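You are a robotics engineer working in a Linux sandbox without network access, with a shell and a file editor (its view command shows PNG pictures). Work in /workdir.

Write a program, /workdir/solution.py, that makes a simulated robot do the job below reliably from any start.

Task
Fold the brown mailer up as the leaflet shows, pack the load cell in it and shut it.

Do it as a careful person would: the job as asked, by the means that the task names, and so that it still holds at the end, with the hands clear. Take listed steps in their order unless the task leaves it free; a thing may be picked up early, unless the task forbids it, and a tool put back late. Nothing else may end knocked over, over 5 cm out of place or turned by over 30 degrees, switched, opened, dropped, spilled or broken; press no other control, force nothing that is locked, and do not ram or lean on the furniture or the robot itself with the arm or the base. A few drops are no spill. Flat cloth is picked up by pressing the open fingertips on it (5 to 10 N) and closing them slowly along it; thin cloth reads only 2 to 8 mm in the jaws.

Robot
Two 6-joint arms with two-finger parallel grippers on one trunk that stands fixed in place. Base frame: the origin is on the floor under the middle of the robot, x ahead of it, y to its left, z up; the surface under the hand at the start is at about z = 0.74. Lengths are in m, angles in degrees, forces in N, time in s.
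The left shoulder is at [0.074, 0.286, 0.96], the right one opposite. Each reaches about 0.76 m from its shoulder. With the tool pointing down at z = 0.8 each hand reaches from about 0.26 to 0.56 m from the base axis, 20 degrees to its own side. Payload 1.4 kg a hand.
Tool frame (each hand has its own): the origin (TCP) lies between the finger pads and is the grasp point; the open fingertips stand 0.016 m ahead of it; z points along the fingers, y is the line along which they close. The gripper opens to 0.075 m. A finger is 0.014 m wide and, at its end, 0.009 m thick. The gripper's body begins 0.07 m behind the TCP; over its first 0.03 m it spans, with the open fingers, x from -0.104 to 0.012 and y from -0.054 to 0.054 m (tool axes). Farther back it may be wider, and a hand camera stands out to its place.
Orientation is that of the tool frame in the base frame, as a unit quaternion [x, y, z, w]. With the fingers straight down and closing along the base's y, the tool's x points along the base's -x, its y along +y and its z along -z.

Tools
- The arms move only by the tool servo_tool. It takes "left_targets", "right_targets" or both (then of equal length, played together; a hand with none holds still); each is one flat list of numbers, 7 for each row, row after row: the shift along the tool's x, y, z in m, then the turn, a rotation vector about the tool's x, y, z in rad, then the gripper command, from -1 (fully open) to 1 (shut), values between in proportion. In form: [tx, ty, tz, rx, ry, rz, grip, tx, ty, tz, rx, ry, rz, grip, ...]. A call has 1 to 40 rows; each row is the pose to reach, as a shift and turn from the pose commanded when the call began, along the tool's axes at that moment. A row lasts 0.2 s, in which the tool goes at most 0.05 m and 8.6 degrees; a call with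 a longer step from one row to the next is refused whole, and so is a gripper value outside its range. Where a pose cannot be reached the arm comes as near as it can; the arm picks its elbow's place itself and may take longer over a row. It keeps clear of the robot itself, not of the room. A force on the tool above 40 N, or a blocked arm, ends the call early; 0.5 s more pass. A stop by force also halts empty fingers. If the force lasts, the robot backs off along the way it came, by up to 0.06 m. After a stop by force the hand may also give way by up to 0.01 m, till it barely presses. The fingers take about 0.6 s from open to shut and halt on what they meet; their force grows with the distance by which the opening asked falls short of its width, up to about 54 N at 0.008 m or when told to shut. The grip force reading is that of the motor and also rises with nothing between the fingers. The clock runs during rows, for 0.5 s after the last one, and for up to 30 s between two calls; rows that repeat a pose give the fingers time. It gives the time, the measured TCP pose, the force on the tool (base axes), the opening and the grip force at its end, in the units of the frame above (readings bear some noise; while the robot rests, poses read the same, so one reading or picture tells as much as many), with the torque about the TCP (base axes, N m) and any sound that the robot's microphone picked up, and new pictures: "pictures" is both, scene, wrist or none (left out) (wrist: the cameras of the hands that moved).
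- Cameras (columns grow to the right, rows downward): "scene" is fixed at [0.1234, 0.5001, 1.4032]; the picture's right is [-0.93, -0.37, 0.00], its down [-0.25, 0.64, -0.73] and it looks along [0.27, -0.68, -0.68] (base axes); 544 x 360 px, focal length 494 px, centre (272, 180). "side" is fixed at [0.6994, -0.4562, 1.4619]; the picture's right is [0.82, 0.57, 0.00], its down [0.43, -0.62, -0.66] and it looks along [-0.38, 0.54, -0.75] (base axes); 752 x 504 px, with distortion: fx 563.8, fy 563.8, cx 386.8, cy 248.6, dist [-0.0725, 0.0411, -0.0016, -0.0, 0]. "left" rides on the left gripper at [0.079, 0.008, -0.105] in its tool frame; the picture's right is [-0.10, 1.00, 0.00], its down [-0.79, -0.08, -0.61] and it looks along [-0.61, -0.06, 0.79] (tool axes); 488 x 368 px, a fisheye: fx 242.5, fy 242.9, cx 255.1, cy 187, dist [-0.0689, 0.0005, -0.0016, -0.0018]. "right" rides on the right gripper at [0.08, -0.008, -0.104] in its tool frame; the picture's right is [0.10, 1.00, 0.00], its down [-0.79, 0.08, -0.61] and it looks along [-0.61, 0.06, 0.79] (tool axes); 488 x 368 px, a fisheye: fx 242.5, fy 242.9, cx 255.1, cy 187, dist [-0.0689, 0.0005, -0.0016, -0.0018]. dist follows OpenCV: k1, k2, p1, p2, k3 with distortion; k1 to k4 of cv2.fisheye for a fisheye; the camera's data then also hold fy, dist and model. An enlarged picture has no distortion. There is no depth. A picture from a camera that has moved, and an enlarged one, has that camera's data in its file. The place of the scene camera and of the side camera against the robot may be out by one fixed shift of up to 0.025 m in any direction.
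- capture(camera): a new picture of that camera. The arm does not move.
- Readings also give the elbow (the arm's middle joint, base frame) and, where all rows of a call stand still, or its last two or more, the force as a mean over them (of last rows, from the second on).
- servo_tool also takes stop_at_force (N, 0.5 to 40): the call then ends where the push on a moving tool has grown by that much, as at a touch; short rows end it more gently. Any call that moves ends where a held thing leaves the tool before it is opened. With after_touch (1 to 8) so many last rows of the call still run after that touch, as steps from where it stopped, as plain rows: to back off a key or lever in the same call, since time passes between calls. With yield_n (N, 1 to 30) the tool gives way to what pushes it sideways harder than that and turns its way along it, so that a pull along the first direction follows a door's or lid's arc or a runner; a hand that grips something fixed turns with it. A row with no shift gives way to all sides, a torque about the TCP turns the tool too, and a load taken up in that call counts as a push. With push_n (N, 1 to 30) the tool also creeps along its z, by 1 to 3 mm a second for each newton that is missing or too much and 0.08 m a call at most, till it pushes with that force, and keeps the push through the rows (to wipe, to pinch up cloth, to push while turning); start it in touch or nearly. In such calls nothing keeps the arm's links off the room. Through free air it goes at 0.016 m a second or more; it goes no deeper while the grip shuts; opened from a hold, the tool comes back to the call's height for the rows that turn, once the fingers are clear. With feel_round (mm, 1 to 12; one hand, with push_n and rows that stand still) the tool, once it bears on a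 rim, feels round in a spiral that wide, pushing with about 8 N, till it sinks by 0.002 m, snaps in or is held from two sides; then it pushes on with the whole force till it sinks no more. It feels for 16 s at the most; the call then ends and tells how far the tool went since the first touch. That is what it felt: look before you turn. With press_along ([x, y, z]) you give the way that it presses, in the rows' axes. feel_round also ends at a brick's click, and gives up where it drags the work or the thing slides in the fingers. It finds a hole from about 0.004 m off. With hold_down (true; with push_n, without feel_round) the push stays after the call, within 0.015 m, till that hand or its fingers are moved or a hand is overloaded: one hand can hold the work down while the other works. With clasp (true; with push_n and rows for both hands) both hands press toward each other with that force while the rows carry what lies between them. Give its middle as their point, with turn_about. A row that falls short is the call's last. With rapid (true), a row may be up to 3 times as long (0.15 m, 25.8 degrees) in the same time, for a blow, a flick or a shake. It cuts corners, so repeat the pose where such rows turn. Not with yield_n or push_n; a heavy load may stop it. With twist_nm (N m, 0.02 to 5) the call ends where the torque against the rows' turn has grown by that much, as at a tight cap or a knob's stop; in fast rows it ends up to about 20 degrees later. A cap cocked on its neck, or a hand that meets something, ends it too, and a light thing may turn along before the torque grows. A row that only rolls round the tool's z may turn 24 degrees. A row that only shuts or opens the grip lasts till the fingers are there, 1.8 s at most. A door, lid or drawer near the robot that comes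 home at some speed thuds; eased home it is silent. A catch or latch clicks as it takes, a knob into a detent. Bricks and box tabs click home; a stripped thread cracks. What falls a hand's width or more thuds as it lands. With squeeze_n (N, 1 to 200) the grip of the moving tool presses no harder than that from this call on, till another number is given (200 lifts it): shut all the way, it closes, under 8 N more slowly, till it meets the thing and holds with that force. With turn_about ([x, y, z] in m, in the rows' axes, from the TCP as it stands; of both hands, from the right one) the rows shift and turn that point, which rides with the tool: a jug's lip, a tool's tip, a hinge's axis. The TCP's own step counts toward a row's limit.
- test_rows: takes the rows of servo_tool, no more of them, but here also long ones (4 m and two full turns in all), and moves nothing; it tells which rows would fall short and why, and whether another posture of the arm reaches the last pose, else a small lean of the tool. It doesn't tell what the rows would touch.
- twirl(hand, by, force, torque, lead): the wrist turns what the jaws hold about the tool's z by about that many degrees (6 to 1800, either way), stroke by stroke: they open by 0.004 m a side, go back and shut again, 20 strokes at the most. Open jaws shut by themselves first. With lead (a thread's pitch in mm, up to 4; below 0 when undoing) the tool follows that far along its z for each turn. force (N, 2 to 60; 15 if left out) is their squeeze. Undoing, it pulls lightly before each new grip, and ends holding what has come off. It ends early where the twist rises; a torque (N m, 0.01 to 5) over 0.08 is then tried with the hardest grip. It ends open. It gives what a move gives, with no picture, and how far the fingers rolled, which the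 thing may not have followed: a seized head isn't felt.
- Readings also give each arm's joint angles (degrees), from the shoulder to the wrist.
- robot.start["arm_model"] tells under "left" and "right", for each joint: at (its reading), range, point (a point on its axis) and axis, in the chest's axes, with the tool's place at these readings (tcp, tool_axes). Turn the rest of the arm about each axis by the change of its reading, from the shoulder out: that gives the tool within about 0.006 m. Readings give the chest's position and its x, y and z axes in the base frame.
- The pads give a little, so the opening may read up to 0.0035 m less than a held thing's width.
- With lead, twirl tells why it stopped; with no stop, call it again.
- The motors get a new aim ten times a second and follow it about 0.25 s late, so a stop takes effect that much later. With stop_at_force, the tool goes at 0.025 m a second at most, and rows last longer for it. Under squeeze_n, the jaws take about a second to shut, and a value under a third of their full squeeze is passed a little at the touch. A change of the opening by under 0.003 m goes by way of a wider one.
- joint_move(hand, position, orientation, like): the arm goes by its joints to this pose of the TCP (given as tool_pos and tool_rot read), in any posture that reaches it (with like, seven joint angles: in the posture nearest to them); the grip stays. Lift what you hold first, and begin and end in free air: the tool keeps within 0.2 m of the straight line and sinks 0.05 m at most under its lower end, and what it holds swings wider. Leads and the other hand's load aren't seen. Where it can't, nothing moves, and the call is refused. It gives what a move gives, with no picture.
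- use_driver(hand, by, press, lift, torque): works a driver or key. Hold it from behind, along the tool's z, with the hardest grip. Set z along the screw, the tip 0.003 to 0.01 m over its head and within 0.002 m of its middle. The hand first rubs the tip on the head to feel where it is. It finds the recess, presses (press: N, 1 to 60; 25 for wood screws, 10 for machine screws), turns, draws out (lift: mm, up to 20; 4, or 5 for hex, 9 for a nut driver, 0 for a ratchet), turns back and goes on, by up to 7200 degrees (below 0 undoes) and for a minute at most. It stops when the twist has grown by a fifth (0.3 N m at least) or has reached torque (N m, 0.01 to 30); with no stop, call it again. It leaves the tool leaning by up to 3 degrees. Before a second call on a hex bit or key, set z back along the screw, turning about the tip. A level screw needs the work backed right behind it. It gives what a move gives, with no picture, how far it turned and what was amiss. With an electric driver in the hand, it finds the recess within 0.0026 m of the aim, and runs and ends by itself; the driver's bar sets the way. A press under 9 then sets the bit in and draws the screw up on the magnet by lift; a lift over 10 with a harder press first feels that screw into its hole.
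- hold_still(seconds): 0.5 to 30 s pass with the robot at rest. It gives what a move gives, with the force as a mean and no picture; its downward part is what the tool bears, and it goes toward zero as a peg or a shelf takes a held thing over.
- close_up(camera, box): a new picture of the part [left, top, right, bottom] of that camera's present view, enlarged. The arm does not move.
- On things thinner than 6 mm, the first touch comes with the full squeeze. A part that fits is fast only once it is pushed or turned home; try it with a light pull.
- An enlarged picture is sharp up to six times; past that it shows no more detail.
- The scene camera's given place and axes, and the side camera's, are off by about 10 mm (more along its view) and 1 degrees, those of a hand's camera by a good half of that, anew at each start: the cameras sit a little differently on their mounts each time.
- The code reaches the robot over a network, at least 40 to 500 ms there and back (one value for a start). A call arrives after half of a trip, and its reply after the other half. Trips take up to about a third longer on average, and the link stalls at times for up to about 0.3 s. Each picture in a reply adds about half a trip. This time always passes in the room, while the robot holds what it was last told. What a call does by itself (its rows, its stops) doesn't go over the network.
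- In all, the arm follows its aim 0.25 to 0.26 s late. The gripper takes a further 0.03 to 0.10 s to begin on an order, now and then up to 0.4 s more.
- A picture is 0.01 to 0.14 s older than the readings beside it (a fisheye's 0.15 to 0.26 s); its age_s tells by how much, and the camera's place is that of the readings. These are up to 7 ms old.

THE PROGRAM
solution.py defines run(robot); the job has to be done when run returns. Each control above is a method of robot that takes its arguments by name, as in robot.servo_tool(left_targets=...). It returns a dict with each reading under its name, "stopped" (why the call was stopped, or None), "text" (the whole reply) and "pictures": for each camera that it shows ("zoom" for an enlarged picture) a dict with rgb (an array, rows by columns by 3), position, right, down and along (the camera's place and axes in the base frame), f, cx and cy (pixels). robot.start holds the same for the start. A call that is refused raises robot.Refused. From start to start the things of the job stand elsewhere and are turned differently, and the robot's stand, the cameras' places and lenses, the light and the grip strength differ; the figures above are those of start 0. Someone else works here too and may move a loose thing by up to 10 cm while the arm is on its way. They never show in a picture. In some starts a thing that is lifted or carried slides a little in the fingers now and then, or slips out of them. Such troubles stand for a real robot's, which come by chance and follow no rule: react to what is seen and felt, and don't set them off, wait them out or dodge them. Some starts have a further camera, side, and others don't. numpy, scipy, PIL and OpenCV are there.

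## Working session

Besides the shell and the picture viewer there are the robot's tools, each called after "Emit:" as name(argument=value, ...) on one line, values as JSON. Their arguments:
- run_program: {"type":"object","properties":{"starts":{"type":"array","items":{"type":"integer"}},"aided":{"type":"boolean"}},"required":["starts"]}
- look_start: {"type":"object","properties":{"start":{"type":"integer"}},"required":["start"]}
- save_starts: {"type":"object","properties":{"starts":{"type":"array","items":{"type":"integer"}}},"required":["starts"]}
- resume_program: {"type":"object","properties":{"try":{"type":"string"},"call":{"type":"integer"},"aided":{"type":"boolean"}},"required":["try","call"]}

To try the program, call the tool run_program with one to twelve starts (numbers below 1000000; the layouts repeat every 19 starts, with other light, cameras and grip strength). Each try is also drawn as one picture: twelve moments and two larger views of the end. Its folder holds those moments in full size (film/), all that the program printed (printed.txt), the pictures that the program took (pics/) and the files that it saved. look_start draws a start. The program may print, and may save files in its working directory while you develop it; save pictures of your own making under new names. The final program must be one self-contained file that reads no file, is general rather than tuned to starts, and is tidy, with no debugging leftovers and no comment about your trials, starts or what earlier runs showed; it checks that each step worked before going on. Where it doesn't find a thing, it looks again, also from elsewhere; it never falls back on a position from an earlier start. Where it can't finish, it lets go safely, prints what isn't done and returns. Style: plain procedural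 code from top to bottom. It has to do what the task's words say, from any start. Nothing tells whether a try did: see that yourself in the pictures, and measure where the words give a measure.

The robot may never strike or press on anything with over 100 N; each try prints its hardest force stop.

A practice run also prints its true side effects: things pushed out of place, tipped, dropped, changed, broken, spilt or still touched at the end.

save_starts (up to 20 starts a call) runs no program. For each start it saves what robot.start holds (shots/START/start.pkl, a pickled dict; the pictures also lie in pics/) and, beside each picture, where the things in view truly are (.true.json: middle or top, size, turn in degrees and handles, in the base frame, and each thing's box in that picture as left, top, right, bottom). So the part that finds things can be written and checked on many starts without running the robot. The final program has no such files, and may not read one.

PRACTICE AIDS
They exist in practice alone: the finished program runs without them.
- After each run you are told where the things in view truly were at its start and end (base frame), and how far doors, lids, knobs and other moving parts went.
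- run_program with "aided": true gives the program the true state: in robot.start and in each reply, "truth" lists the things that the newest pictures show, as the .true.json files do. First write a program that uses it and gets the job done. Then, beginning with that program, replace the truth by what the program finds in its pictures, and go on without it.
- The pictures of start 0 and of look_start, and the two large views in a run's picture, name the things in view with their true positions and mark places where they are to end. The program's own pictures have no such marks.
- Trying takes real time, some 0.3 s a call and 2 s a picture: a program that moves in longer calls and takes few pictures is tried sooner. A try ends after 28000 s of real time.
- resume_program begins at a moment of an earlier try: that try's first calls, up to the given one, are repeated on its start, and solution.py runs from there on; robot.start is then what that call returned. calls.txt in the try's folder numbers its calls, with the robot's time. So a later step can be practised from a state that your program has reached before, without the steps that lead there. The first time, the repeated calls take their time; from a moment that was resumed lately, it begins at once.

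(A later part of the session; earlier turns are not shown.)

```bash
cd /workdir && wc -l src/*.py && cat src/p1.py
```

```text
  114 src/harness.py
  292 src/p1.py
  254 src/p2.py
  447 src/p3.py
  868 src/p4.py
 1975 total
"""Fold a flat mailer (FEFCO 0427) as its leaflet shows, pack the load cell in it and shut it.

Lengths are in mm, angles in degrees, forces in N. The mailer's own frame lies under the middle of its
base, with x to its right, y towards the lid and z up. The hand cameras find the mailer and the angles of
its creases by fitting a model of it to their pictures; the same fit checks each fold.
"""
from functools import lru_cache
from itertools import product

import cv2
import numpy as np
from numpy.linalg import inv, norm
from scipy.optimize import least_squares
from scipy.spatial.transform import Rotation

HANDS = ('left', 'right')
OTHER = {'left': 'right', 'right': 'left'}
SIDE = {'left': -1, 'right': 1}     # the side of the mailer that a hand works on
TAG = {'left': 'L', 'right': 'R'}
TABLE = 740
CARD = 2.8
CELL_RADIUS, CELL_HEIGHT = 26, 36

S = {}                              # all that the program knows of the robot and the room


class Trouble(Exception):
    """A step did not go as meant."""


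# ---------------------------------------------------------------- geometry

def cos(a):
    return np.cos(np.radians(a))


def sin(a):
    return np.sin(np.radians(a))


def rx(a):
    c, s = cos(a), sin(a)
    return np.array([[1, 0, 0], [0, c, -s], [0, s, c]])


def ry(a):
    c, s = cos(a), sin(a)
    return np.array([[c, 0, s], [0, 1, 0], [-s, 0, c]])


def rz(a):
    c, s = cos(a), sin(a)
    return np.array([[c, -s, 0], [s, c, 0], [0, 0, 1]])


def spin(vector):
    return cv2.Rodrigues(np.radians(np.array(vector, float)))[0]


def spin_of(turn):
    return np.degrees(Rotation.from_matrix(turn).as_rotvec())


def pose(place, turn=np.eye(3)):
    matrix = np.eye(4)
    matrix[:3, :3], matrix[:3, 3] = turn, place
    return matrix


def twist(v):
    return pose(v[:3], spin(v[3:6]))


def apply(matrix, points):
    return np.asarray(points) @ matrix[:3, :3].T + matrix[:3, 3]


def on_table(x, y, yaw):
    return pose([x, y, TABLE], rz(yaw))


def azimuth(v):
    return np.degrees(np.arctan2(v[1], v[0]))


def planar(frame):
    return np.array([frame[0, 3], frame[1, 3], azimuth(frame[:3, 0])])


def wrap(a):
    return (a + 180) % 360 - 180


def unit(v):
    return v / (norm(v, axis=-1, keepdims=True) + 1e-9)


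# ---------------------------------------------------------------- the arms

LIMITS = np.array([[-148, 173], [-88, 118], [2, 175], [-88, 88], [2, 178], [-118, 118]], float)
STIFFNESS = np.array([80, 80, 80, 10, 10, 10]) * 1000.0     # N mm a radian
LINKS = np.array([[0, 0, 264], [-60, 0, 245], [0, 0, 74]])
WRIST_TO_TOOL = np.array([44.1, 0, 166.3])
ARM_RADIUS = 42


def shoulder(hand):
    return np.array([60, -300 * SIDE[hand], 960])


def forward(hand, q):
    """The tool's pose at these joint angles."""
    s = SIDE[hand]
    turn = rz(s * q[0])
    place = shoulder(hand) + turn @ [20, 0, 0]
    for angle, link in zip(q[1:4], LINKS):
        turn = turn @ ry(angle)
        place = place + turn @ link
    turn = turn @ rx(s * (q[4] - 90)) @ rz(s * q[5])
    return pose(place + turn @ WRIST_TO_TOOL, turn)


def inverse(hand, tool):
    """The joint angles for this pose of the tool, and how far they stay from the arm's limits."""
    s = SIDE[hand]
    wrist = tool[:3, 3] - tool[:3, :3] @ WRIST_TO_TOOL - shoulder(hand)
    heading = azimuth(wrist)
    turn = rz(-heading) @ tool[:3, :3]
    pitch = azimuth([turn[2, 2], turn[0, 2]]) % 360
    roll = -np.degrees(np.arcsin(np.clip(turn[1, 2], -1, 1)))
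    rest = rx(-roll) @ ry(-pitch) @ turn
    out = np.hypot(*wrist[:2]) - 20 - LINKS[2, 2] * sin(pitch)
    up = wrist[2] - LINKS[2, 2] * cos(pitch)
    upper, fore = norm(LINKS[:2], axis=1)
    stretch = (out ** 2 + up ** 2 - upper ** 2 - fore ** 2) / (2 * upper * fore)
    bend = np.degrees(np.arccos(np.clip(stretch, -1, 1)))
    lift = azimuth([up, out]) - azimuth([upper + fore * cos(bend), fore * sin(bend)])
    elbow = bend + azimuth([LINKS[1, 2], -LINKS[1, 0]])
    q = np.array([s * heading, lift, elbow, pitch - lift - elbow, 90 + s * roll, s * azimuth(rest[:, 0])])
    return q, min((q - LIMITS[:, 0]).min(), (LIMITS[:, 1] - q).min(), (0.985 - stretch) * 200)


def jacobian(hand, q, point):
    here = apply(forward(hand, q), point)
    moved = [apply(forward(hand, q + 0.01 * step), point) for step in np.eye(6)]
    return (np.array(moved) - here).T / np.radians(0.01)


@lru_cache
def hand_boxes(gap):
    """The hand as boxes in the tool's frame (middles and half sizes): fingers, body, wrist and camera."""
    slices = ((-7, 4, 17, 7.5), (-20, -8, 4, 8.5), (-34, -20, -8, 11), (-52, -32, -20, 15),
              (-78, -44, -32, 20), (-104, -64, -44, 23))
    boxes = [(x, 8, *sorted([s * gap / 2, s * (gap / 2 + thick)]), z0, z1)
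             for x, z0, z1, thick in slices for s in (-1, 1)]
    boxes += [(-104, 12, -54, 54, -86, -64), (-98, -14, -29, 29, -112, -86), (-73, -15, -29, 29, -240, -112),
              (-15, 80, -12, 12, -122, -110), (72, 104, -22, 22, -131, -99)]
    boxes = np.reshape(boxes, (-1, 3, 2))
    return boxes.mean(2), np.ptp(boxes, axis=2) / 2


def arm_points(hand, tool):
    """Middles of balls that make up the forearm and the wrist."""
    q = inverse(hand, tool)[0]
    turn = rz(SIDE[hand] * q[0])
    joints = [shoulder(hand) + turn @ [20, 0, 0]]
    for angle, link in zip(q[1:4], LINKS):
        turn = turn @ ry(angle)
        joints.append(joints[-1] + turn @ link)
    return np.array([*np.linspace(joints[1], joints[2], 7), joints[3] + turn @ [-65, 0, 0],
                     joints[3] + turn @ [-50, 0, -45]])


def hand_corners(tool, gap):
    middles, halves = hand_boxes(gap)
    return apply(tool, middles[:, None] + halves[:, None] * np.array(list(product((-1, 1), repeat=3))))


def box_distance(points, middles, halves):
    outside = abs(points[:, None] - middles) - halves
    return (norm(np.maximum(outside, 0), axis=2) + np.minimum(outside.max(2), 0)).min()


def reading(hand):
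    reply = S['reply']
    return pose(np.array(reply[hand + '_tool_pos']) * 1000,
                Rotation.from_quat(reply[hand + '_tool_rot']).as_matrix())


def corrected(hand, tool):
    """Where the tool truly is when it reads so, by the calibrated joint offsets."""
    return forward(hand, inverse(hand, tool)[0] + S['offsets'][hand])


def tool_pose(hand):
    return corrected(hand, reading(hand))


def opening(hand):
    return S['reply'][hand + '_opening'] * 1000


# ---------------------------------------------------------------- the mailer

def mirror(outline):
    return [(-x, y) for x, y in outline[::-1]]


def lay_out_panels():
    """Each panel of the flat blank: its parent, a point and the axis of its crease, and its outline."""
    middle = {
        'base': (None, 0, 1, [(73.2, -44), (73.2, 44)]),
        'front': ('base', -44, -1, [(0.1, -81.5), (5.4, -83), (9.4, -86.9), (10.9, -92.4), (70.2, -92.4),
                                    (70.2, -44)]),
        'back': ('base', 44, 1, [(70.2, 44), (70.2, 93.2)]),
        'lid': ('back', 93.2, 1, [(62.3, 93.2), (62.3, 177.6)]),
        'flap': ('lid', 177.6, 1, [(57.2, 177.6), (57.2, 199), (55.6, 207), (51, 213.8), (44.3, 218.4),
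                                   (36.2, 220)])}
    paired = {
        'outer': ('base', 73.2, [(73.2, -44), (79, -45.4), (122.3, -45.4), (122.3, 45.4), (79, 45.4),
                                 (73.2, 44)]),
        'top': ('outer', 122.3, [(122.3, -41.2), (129.2, -41.2), (129.2, 41.2), (122.3, 41.2)]),
        'inner': ('top', 129.2, [(129.2, -41.2), (175.7, -38.4), (175.7, -10), (178.7, -8), (178.7, 8),
                                 (175.7, 10), (175.7, 38.4), (129.2, 41.2)]),
        'frontear': ('front', 70.2, [(70.2, -90.2), (84.5, -89.5), (109.6, -75), (109.6, -50.5), (106, -47),
                                     (70.2, -47)]),
        'backear': ('back', 70.2, [(70.2, 47), (106, 47), (109.6, 50.5), (109.6, 75.5), (84.5, 90),
                                   (70.2, 90.8)]),
        'wing': ('lid', 62.3, [(62.3, 95.8), (69, 97), (76, 101), (83, 107), (89.5, 113.5), (96, 122),
                               (101.8, 131.5), (101.8, 157), (62.3, 170.5)])}
    panels = {name: (parent, np.array([0, y, 0]), np.array([way, 0, 0]), np.array(half + mirror(half)))
              for name, (parent, y, way, half) in middle.items()}
    for (name, (parent, x, outline)), hand in product(paired.items(), HANDS):
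        s, tag = SIDE[hand], TAG[hand]
        panels[name + tag] = (parent if parent in middle else parent + tag, np.array([s * x, 0, 0]),
                              np.array([0, -s, 0]), np.array(outline if s > 0 else mirror(outline)))
    return panels


def rim_points(spacing):
    """Points all along the panels' outlines: place, the step along the outline there, and the panel."""
    places, steps, owners = [], [], []
    for index, (_, _, _, outline) in enumerate(PANELS.values()):
        outline = np.c_[outline, np.zeros(len(outline))]
        for a, b in zip(outline, np.roll(outline, -1, 0)):
            count = max(1, int(norm(b - a) / spacing))
            places += [a + (b - a) * (i + 0.5) / count for i in range(count)]
            steps += [(b - a) / count] * count
            owners += [index] * count
    return np.array(places), np.array(steps), np.array(owners)


PANELS = lay_out_panels()
FINE_RIM, COARSE_RIM = rim_points(4), rim_points(10)
STENCIL_ORIGIN = np.array([200, 150])
STENCILS = np.array([cv2.fillPoly(np.zeros((800, 800), np.uint8),
                                  [np.int32((outline + STENCIL_ORIGIN) * 16)], 1, shift=3)
                     for _, _, _, outline in PANELS.values()])


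def panel_frames(angles):
    """For each panel, the pose that takes it from the flat blank to its place at these crease angles."""
    frames = {'base': pose([0, 0, CARD / 2])}
    for name, (parent, point, axis, _) in PANELS.items():
        if parent:
            turn = spin(axis * angles.get(name, 0))
            frames[name] = frames[parent] @ pose(point - turn @ point, turn)
    return frames


def placed_panels(frame, angles):
    return frame @ np.array(list(panel_frames(angles).values()))


def place_points(frames, points, owners):
    return np.einsum('nij,nj->ni', frames[owners, :3, :3], points) + frames[owners, :3, 3]


def first_hit(frames, points, faces):
    """Where rays from the origin first meet card; 1 is at the given points, infinity is nowhere."""
    back = inv(frames)
    eye, rays = back[:, :3, 3], points @ back[:, :3, :3].transpose(0, 2, 1)
    nearest = np.full(len(points), np.inf)
    for face in faces:
        along = (face - eye[:, 2:]) / np.where(abs(rays[..., 2]) < 1e-6, 1e-6, rays[..., 2])
        spot = np.clip((eye[:, None, :2] + along[..., None] * rays[..., :2] + STENCIL_ORIGIN) * 2 + 0.5, 0, 799)
        column, row = spot.astype(int).transpose(2, 0, 1)
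        met = (STENCILS[np.arange(len(frames))[:, None], row, column] > 0) & (along > 0)
        nearest = np.minimum(nearest, np.where(met, along, np.inf).min(0))
    return nearest
```

```bash
cd /workdir && cat src/p3.py
```

```text
# ---------------------------------------------------------------- key poses

END = np.array([0, 0, 17.5])        # between the fingertips
X, Y, Z = np.eye(3)
FLOOR_PLAN = on_table(0, 0, 0)
NUDGES = [spin(2 * unit(np.array(axis))) for axis in product((-1, 0, 1), repeat=3)]
DETOURS = [(0, 0, 0), (0, 0, 35), (0, 40, 15), (-40, 0, 20), (0, 0, 80), (0, 80, 40), (-50, 50, 60)]
DECK = np.array([[0, 0, 860]]), np.array([[207, 410, 25]])      # the robot's own deck, as a box
DECK_EDGES = np.array(list(product([207], range(-410, 411, 20), (835, 885))))


def key(place, turn, point=END, gap=0, push=(0, 0, 0), frame=None):
    """A point of the tool at a place in the mailer's frame, with the hand's turn, its gap and its push."""
    return {'frame': S['mailer'] if frame is None else frame, 'place': np.array(place, float), 'turn': turn,
            'point': np.array(point, float), 'gap': gap, 'push': np.array(push, float)}


def key_at(tool, gap):
    return key((0, 0, 0), np.eye(3), (0, 0, 0), gap, frame=tool)


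def vary(k, by=(0, 0, 0), **changes):
    return {**k, 'place': k['place'] + by, **changes}


def eased(k, by=(0, 0, 0), **changes):
    return vary(k, by, push=np.zeros(3), **changes)


def backed(k, distance, up=0):
    return eased(k, up * Z - distance * k['turn'][:, 2])


def key_pose(k):
    return k['frame'] @ pose(k['place'] - k['turn'] @ k['point'], k['turn'])


def lean(camera, towards, by):
    """Fingers down and the camera at one azimuth; then the hand leant over towards another."""
    return rz(towards) @ ry(by) @ rz(camera - towards) @ rx(180)


def tip(turn, way, gap=0, finger=None):
    """The point of the fingertips that leads that way; with finger, of the finger on that side alone."""
    x, y, _ = np.tanh(8 * turn.T @ way)
    if finger is None:
        return np.array([7 * x, (gap / 2 + 7.5) * y, END[2]])
    return np.array([7 * x, np.sign(turn[:, 1] @ finger) * (gap / 2 + 3.75) + 3.75 * y, END[2]])


def on_panel(name, x, y, angles, off=0):
    """A point of the flat blank's underside, or that far off it, as it lies now; and the way it folds."""
    frame = panel_frames(angles)[name]
    return apply(frame, [x, y, -CARD / 2 - off]), frame[:3, 2]


def touch(name, x, y, angles, turn, off=0, force=0, gap=0, finger=None):
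    place, way = on_panel(name, x, y, angles, off)
    return key(place, turn, tip(turn, way, gap, finger), gap, force * way)


def fingertips(hand, point=END):
    return apply(inv(S['mailer']) @ tool_pose(hand), point)


def joints_for(hand, k):
    """The joint angles to ask for, so that the soft arm comes to this key and pushes as it says; and their margin."""
    q, margin = inverse(hand, key_pose(k))
    if k['push'].any():
        q = q + np.degrees(jacobian(hand, q, k['point']).T @ k['frame'][:3, :3] @ k['push'] / STIFFNESS)
    q = q - S['offsets'][hand]
    return q, min(margin + 3, inverse(hand, forward(hand, q))[1], (q - LIMITS[:, 0]).min(), (LIMITS[:, 1] - q).min())


def command(hand, k):
    """The pose to ask for at this key. At the edge of the arm's reach, the hand is turned as little as will do."""
    for _ in range(12):
        q, margin = joints_for(hand, k)
        if margin > 2:
            return forward(hand, q)
        k = max((vary(k, turn=turn @ k['turn']) for turn in NUDGES), key=lambda trial: joints_for(hand, trial)[1])
    raise Trouble(f'the {hand} hand cannot reach')


def leeway(hand, k):
    """The least room that the arm has at this key: to its limits, the deck, the table and what stands there."""
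    tool, area = key_pose(k), S['area']
    q, margin = joints_for(hand, k)
    if margin < -4:
        return 3 * margin
    corners = hand_corners(tool, k['gap'])
    every, body = corners.reshape(-1, 3), corners[10:].reshape(-1, 3)
    _, y, height = (body - TABLE * Z).T
    beyond_tape = np.maximum(height - 190, (height - (area['tape'] - 50 - y)) / 1.4)
    leaflet = area['far'] + 0.3 * (every[:, 2] - TABLE) - every[:, 0]
    deck = [min(box_distance(hand_corners(there, k['gap']).reshape(-1, 3), *DECK),
                box_distance(apply(inv(there), DECK_EDGES), *hand_boxes(k['gap'])))
            for there in (tool, forward(hand, q))]
    return min(3 * margin, *deck, height.min() + 5, beyond_tape.min() + 10, leaflet.min())


def between_arms(hand, tool, gap):
    """The distance from this arm, with its tool at this pose, to the other arm."""
    other = OTHER[hand]
    arms = [(tool, gap, arm_points(hand, tool)), (tool_pose(other), opening(other), arm_points(other, tool_pose(other)))]
    distances = [norm(arms[0][2][:, None] - arms[1][2], axis=2).min() - 2 * ARM_RADIUS]
    for (mine, my_gap, _), (theirs, their_gap, balls) in (arms, arms[::-1]):
        corners = hand_corners(theirs, their_gap).reshape(-1, 3)
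        distances += [box_distance(apply(inv(mine), corners), *hand_boxes(my_gap)),
                      box_distance(apply(inv(mine), balls), *hand_boxes(my_gap)) - ARM_RADIUS]
    return min(distances)


def room_beside(hand, k):
    """The distance from this key's arm to the other arm, and from its hand to the mailer."""
    tool, (places, _, owners) = key_pose(k), COARSE_RIM
    card = place_points(placed_panels(inv(tool) @ S['mailer'], S['angles']), places, owners)
    return min(box_distance(card, *hand_boxes(k['gap'])), between_arms(hand, tool, k['gap']))


def room_for(hand, keys):
    return min(leeway(hand, k) for k in keys)


# ---------------------------------------------------------------- motion

def note(reply):
    S['reply'] = reply
    S['clicked'] |= 'click' in str(reply.get('heard'))
    return reply


def set_aim(hand, aim):
    """Go to this pose by the joints, which also settles what the commanded pose is after a stop."""
    try:
        note(S['robot'].joint_move(hand=hand, position=(aim[:3, 3] / 1000).tolist(),
                                   orientation=Rotation.from_matrix(aim[:3, :3]).as_quat().tolist()))
        S['aim'][hand] = aim
    except S['robot'].Refused:
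        S['aim'][hand] = reading(hand)


def play(paths, **options):
    """Run a list of (pose, gap) rows for each hand named."""
    length = max(map(len, paths.values()))
    paths = {hand: rows + rows[-1:] * (length - len(rows)) for hand, rows in paths.items()}
    count, targets = min(length, 40), {}
    for hand, rows in paths.items():
        steps = [(inv(S['aim'][hand]) @ aim, gap) for aim, gap in rows[:count]]
        targets[hand + '_targets'] = [float(x) for step, gap in steps for x in (
            *step[:3, 3] / 1000, *np.radians(spin_of(step[:3, :3])), np.clip(1 - gap / 37.5, -1, 1))]
    try:
        reply = note(S['robot'].servo_tool(pictures='none', **targets, **options))
    except S['robot'].Refused as refusal:
        raise Trouble(f'a move was refused: {refusal}')
    stop = reply['stopped']
    if stop and 'left the tool' not in stop:        # card that gives way in the jaws is told as a lost hold
        for hand in HANDS:
            S['gap'][hand] = opening(hand)
            set_aim(hand, reading(hand))
        raise Trouble(stop)
    done = int(stop.split('row ')[1].split()[0]) if stop else count
    for hand, rows in paths.items():
        S['aim'][hand], S['gap'][hand] = rows[done - 1]
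    for hand in HANDS:
        if stop or any(name.startswith(hand) and 'out of reach' in name for name in reply):
            set_aim(hand, S['aim'][hand])
    done -= bool(stop)
    if done < length:
        return play({hand: rows[done:] for hand, rows in paths.items()}, **options)
    return reply


def straight_rows(hand, keys, step=30, turn=7, hold=0):
    rows, start, gap = [], S['aim'][hand], S['gap'][hand]
    for k in keys:
        goal = command(hand, k)
        shift, swing = goal[:3, 3] - start[:3, 3], spin_of(start[:3, :3].T @ goal[:3, :3])
        count = max(1, int(np.ceil(max(norm(shift) / step, norm(swing) / turn))))
        rows += [(pose(start[:3, 3] + u * shift, start[:3, :3] @ spin(u * swing)), gap + u * (k['gap'] - gap))
                 for u in np.arange(1, count + 1) / count]
        start, gap = goal, k['gap']
    return rows + rows[-1:] * hold


def move(hand, *keys, step=30, turn=7, hold=0, **options):
    return play({hand: straight_rows(hand, keys, step, turn, hold)}, **options)


def move_both(keys, step=30, turn=7, hold=0, **options):
    return play({hand: straight_rows(hand, [k], step, turn, hold) for hand, k in keys.items()}, **options)


def travel(hand, k, hold=1, **options):
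    """Through free air, with all joints turning evenly; the path is raised or bowed out where it lacks room."""
    start, goal = S['aim'][hand], command(hand, k)
    a, b = inverse(hand, start)[0], inverse(hand, goal)[0]

    def along(u, detour):
        here = forward(hand, a + u * (b - a)) if u < 1 else goal.copy()
        here[2, 3] = max(here[2, 3], start[2, 3] + u * (goal[2, 3] - start[2, 3]))
        here[:3, 3] += min(1, 1.5 * sin(180 * u)) * np.array(detour) * [1, -SIDE[hand], 1]
        return here

    def room(detour):
        keys = [key_at(corrected(hand, along(u, detour)), max(k['gap'], S['gap'][hand]))
                for u in np.linspace(0.1, 0.9, 9)]
        return min(12, *[min(room_beside(hand, there), 2 * leeway(hand, there) - 6) for there in keys])

    detour = DETOURS[0]
    if S['mailer'] is not None and room(detour) < 12:
        detour = max(DETOURS, key=lambda detour: room(detour) - norm(detour) / 30)
    rows, last = [], start
    for u in np.linspace(0, 1, 201):
        here = along(u, detour)
        change = inv(last) @ here
        if u == 1 or norm(change[:3, 3]) > 36 or np.trace(change[:3, :3]) < 1 + 2 * cos(6.5):
            rows.append((here, k['gap']))
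            last = here
    return play({hand: rows + rows[-1:] * hold}, **options)


def wait(seconds):
    note(S['robot'].hold_still(seconds=seconds))


def park_key(hand):
    return key((280, -360 * SIDE[hand], 250), lean(180, 0, 0), END, 75, frame=FLOOR_PLAN)


def park(hand):
    travel(hand, park_key(hand), 0, squeeze_n=200)


def pinch_shut(hand, k, what, squeeze=45):
    """Close the fingers at this key and make sure that one sheet of card is between them."""
    move(hand, eased(k, gap=0), hold=1, squeeze_n=squeeze)
    if not 0.7 < opening(hand) < 4.5:
        raise Trouble(f'the {hand} hand missed the {what}')


def stand_back():
    """Open the fingers a little, draw them out along their own length and take both hands away."""
    S['holds'].clear()
    for hand in HANDS:
        try:
            k = key_at(tool_pose(hand), min(opening(hand) + 20, 75))
            if k['frame'][2, 3] < TABLE + 190:
                move(hand, k, hold=2, squeeze_n=200)
                out = backed(k, 60)
                move(hand, out, step=15)
                move(hand, vary(out, k['frame'][2, :3] * 60))
            park(hand)
        except Trouble:
            set_aim(hand, key_pose(park_key(hand)))


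# ---------------------------------------------------------------- looking

def towards_shoulder(hand, place):
    return azimuth(shoulder(hand)[:2] - place[:2])


def sight_keys(hand, target, options, least=25):
    """Of these (camera, towards, by, distance), those from which the hand can look at a place on the table."""
    home = towards_shoulder(hand, target)
    for camera, towards, by, distance in options:
        point = S['mounts'][hand][:3, 3] + distance * np.array([-sin(22), 0, cos(22)])
        k = key(target - TABLE * Z, lean(home + camera, home + towards, by), point, 75, frame=FLOOR_PLAN)
        if leeway(hand, k) > least and (S['mailer'] is None or room_beside(hand, k) > 35):
            yield k


def glance(hand):
    return make_view(hand, S['robot'].capture(camera=hand)['pictures'][hand])


def snapshot(hand, k):
    travel(hand, k, 2, squeeze_n=200)
    return glance(hand)


def expect(spread, **angles):
    """Note the angles that creases should now have, and how far off they may be."""
    S['angles'].update(angles)
    S['unsure'].update(dict.fromkeys(angles, spread))


def suspect(*states):
    """Note other states, as crease angles, in which the mailer may be found."""
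    S['maybe'] = states


def fit_mailer(view, slack):
    """The share of the silhouette that agrees, the pose and the crease angles that suit this view best."""
    loose = ('front', 'back', 'lid', 'flap', 'outerL', 'outerR', 'wingL', 'wingR')
    spreads = {**{name: 5 for name in loose if S['angles'][name]}, **S['unsure']}
    fits = [rough_fit(view, S['mailer'], {**S['angles'], **state}, spreads, slack) for state in ({}, *S['maybe'])]
    _, frame, angles = max(fits, key=lambda fit: fit[0])
    frame, angles, share = fine_fit(view, frame, angles, list(spreads))
    return share, on_table(*planar(frame)), angles


def look(hand, slack=10):
    """Measure the mailer's pose and its doubtful creases with this hand's camera; in doubt, from elsewhere too."""
    s, seen, fits = SIDE[hand], [], []
    target = apply(S['mailer'], [0, 10, 35 if S['angles']['back'] > 30 else 0])
    options = [(s * camera, s * towards, by, distance) for distance in (280, 330, 390)
               for camera, towards in ((40, 10), (10, 10), (40, 40), (-30, -10), (-70, 0), (80, 0))
               for by in (12, 25, 0, 40)]
    for k in sight_keys(hand, target, options):
        if all(norm(key_pose(k)[:3, 3] - place) > 45 for place in seen):
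            seen.append(key_pose(k)[:3, 3])
            view = snapshot(hand, k)
            fits.append((*fit_mailer(view, slack), view))
            if fits[-1][0] < 0.6:
                fits.append((*fit_mailer(view, 40), view))
            if fits[-1][0] > 0.86 - 0.06 * len(seen) or len(seen) == 3:
                break
    share, frame, angles, view = max(fits, key=lambda fit: fit[0], default=(0, None, None, None))
    if share < 0.6:
        raise Trouble('the mailer cannot be made out')
    S.update(mailer=frame, angles=angles, unsure={}, maybe=())
    return view


def survey():
    """Raise the hands, and find the blank and the free part of the table."""
    for hand in HANDS:
        k = key_at(reading(hand), 75)
        move(hand, backed(k, max(TABLE + 250 - k['frame'][2, 3], 0)))
        park(hand)
        set_aim(hand, S['aim'][hand])
    for inwards, by in ((60, 0), (170, 10), (120, 25)):
        views = [snapshot(hand, vary(park_key(hand), (3 * by, SIDE[hand] * inwards, 0), turn=lean(180, 180, by)))
                 for hand in HANDS]
        frame, share = max((find_blank([view]) for view in views), key=lambda found: found[1])
        area = find_work_area(views)
        if share > 0.55 and area:
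            S.update(mailer=frame, area=area)
            return
    raise Trouble('the blank is not in sight')


def spread_out(hand, keys, count):
    """So many of these keys, as unlike in the arm's joints as can be, in an order that keeps moves short."""
    joints = np.array([inverse(hand, key_pose(k))[0] for k in keys]) * [2, 2, 2, 1, 1, 0.6]
    chosen = [0]
    while len(chosen) < min(count, len(keys)):
        chosen.append(norm(joints[:, None] - joints[chosen], axis=2).min(1).argmax())
    return [keys[i] for i in sorted(chosen, key=lambda i: joints[i, 5])]


def find_fingertip(grey, guess):
    left, top = np.round(guess).astype(int) - [30, 32]
    window = cv2.resize(grey[top:top + 80, left:left + 60], None, fx=4, fy=4, interpolation=cv2.INTER_CUBIC)
    threshold = (np.percentile(window[-40:], 15) + np.percentile(window[:100], 40)) / 2
    _, labels, stats, _ = cv2.connectedComponentsWithStats(np.uint8(window < threshold))
    rows, columns = np.nonzero(labels == 1 + stats[1:, cv2.CC_STAT_AREA].argmax())
    return np.array([columns[rows < rows.min() + 6].mean() + 0.5, rows.min() + 0.5]) / 4 - 0.5 + [left, top]


def solve_calibration(sightings):
    """Joint offsets and camera mounts with which all views agree on one blank that lies on the table."""
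    open_tips = np.array([[5, -38.5, 16], [5, 38.5, 16]])
    lenses, tips = {view['hand']: view['lens'] for view, _ in sightings}, {}
    for hand in HANDS:
        grey = np.median([view['grey'] for view, _ in sightings if view['hand'] == hand], 0)
        guesses = project(lenses[hand], apply(inv(S['stated mounts'][hand]), open_tips))
        tips[hand] = np.array([find_fingertip(grey, guess) for guess in guesses])
    spread = np.array([30, 30, 6] + ([2] * 6 + [6, 6, 9] + [0.6] * 3) * 2)

    def unpack(v):
        parts = dict(zip(HANDS, v[3:].reshape(2, 12)))
        return (S['mailer'] @ pose([v[0], v[1], 0], rz(v[2])), {hand: parts[hand][:6] for hand in HANDS},
                {hand: S['stated mounts'][hand] @ twist(parts[hand][6:]) for hand in HANDS})

    def residuals(v):
        frame, offsets, mounts = unpack(v)
        errors = []
        for view, seen in sightings:
            tool = forward(view['hand'], view['joints'] + offsets[view['hand']])
            error, end = tool @ mounts[view['hand']] @ seen @ inv(frame), apply(tool, END)
            errors += [*(apply(error, end) - end), *spin_of(error[:3, :3]) * 4]
        for hand in HANDS:
            errors += list(3 * (project(lenses[hand], apply(inv(mounts[hand]), open_tips)) - tips[hand]).ravel())
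        return np.r_[errors, 0.7 * v / spread]

    result = least_squares(residuals, np.zeros(27), loss='soft_l1', f_scale=1.5, x_scale=spread)
    return *unpack(result.x), abs(result.fun[:6 * len(sightings)]).max()


def calibrate():
    """Use the flat blank as a target, to learn how far joints and cameras are from what they read."""
    options = [(towards + camera, towards, by, distance) for distance, camera, towards, by in
               product((260, 320), (0, -50, 50), (0, -45, 45), (10, -5, 25, 40))]
    sightings = []
    for hand, count in (('left', 6), ('right', 6), ('left', 1)):
        park(OTHER[hand])
        keys = list(sight_keys(hand, apply(S['mailer'], [0, 35, 0]), options))
        for k in spread_out(hand, keys, count) if keys else []:
            view = snapshot(hand, k)
            frame, _, share = fine_fit(view, find_blank([view])[0], {}, [], level=False)
            if share > 0.75:
                sightings.append((view, inv(camera_pose(view)) @ frame))
                S['mailer'] = on_table(*planar(frame))
    views = [view for view, _ in sightings]
    if any(sum(view['hand'] == hand for view in views) < 4 for hand in HANDS):
        raise Trouble('too few good views of the blank')
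    frame, offsets, mounts, worst = solve_calibration(sightings)
    if worst > 8:
        raise Trouble('the views of the blank do not agree')
    S.update(mailer=frame, offsets=offsets, mounts=mounts)
    S['area'] = find_work_area(views) or S['area']
    S['cell'] = find_disc(views, cell_ground(), CELL_HEIGHT)[0]


def cell_ground():
    area, xs, ys = S['area'], GRID[:, 0, 0], GRID[0, :, 1]
    return GRID[(xs > area['near']) & (xs < area['far'])][:, (ys > area['tape'] - 150) & (ys < area['left'])]


def cell_seen_near(view, place, within, floor=0):
    """Whether this view shows the cell's top so near to a place; if it does, the cell's place is brought up to date."""
    spot, score = find_disc([view], place + np.mgrid[-70:71, -70:71].transpose(1, 2, 0), floor + CELL_HEIGHT)
    if score > 0.55 and norm(spot - place) < within:
        S['cell'] = spot
        return True
    return False


def look_for_cell(hand):
    """Find the cell's top from close by; if it is not where it was, search the table and look again."""
    options = [(camera, 0, by, distance) for distance in (230, 290, 350) for by in (0, 12, 25, 40)
               for camera in (0, 45, -45, 90, -90)]
    middle = np.array([(S['area']['near'] + S['area']['far']) / 2, S['area']['tape'] + 60])
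    for overview in (False, False, True, False):
        place = middle if overview else S['cell']
        k = next(sight_keys(hand, np.r_[place, TABLE + CELL_HEIGHT], options[40:] if overview else options), None)
        if k:
            view = snapshot(hand, k)
            if cell_seen_near(view, place, 25):
                return
            S['cell'] = find_disc([view], cell_ground(), CELL_HEIGHT)[0]
    raise Trouble('the load cell is not in sight')
```

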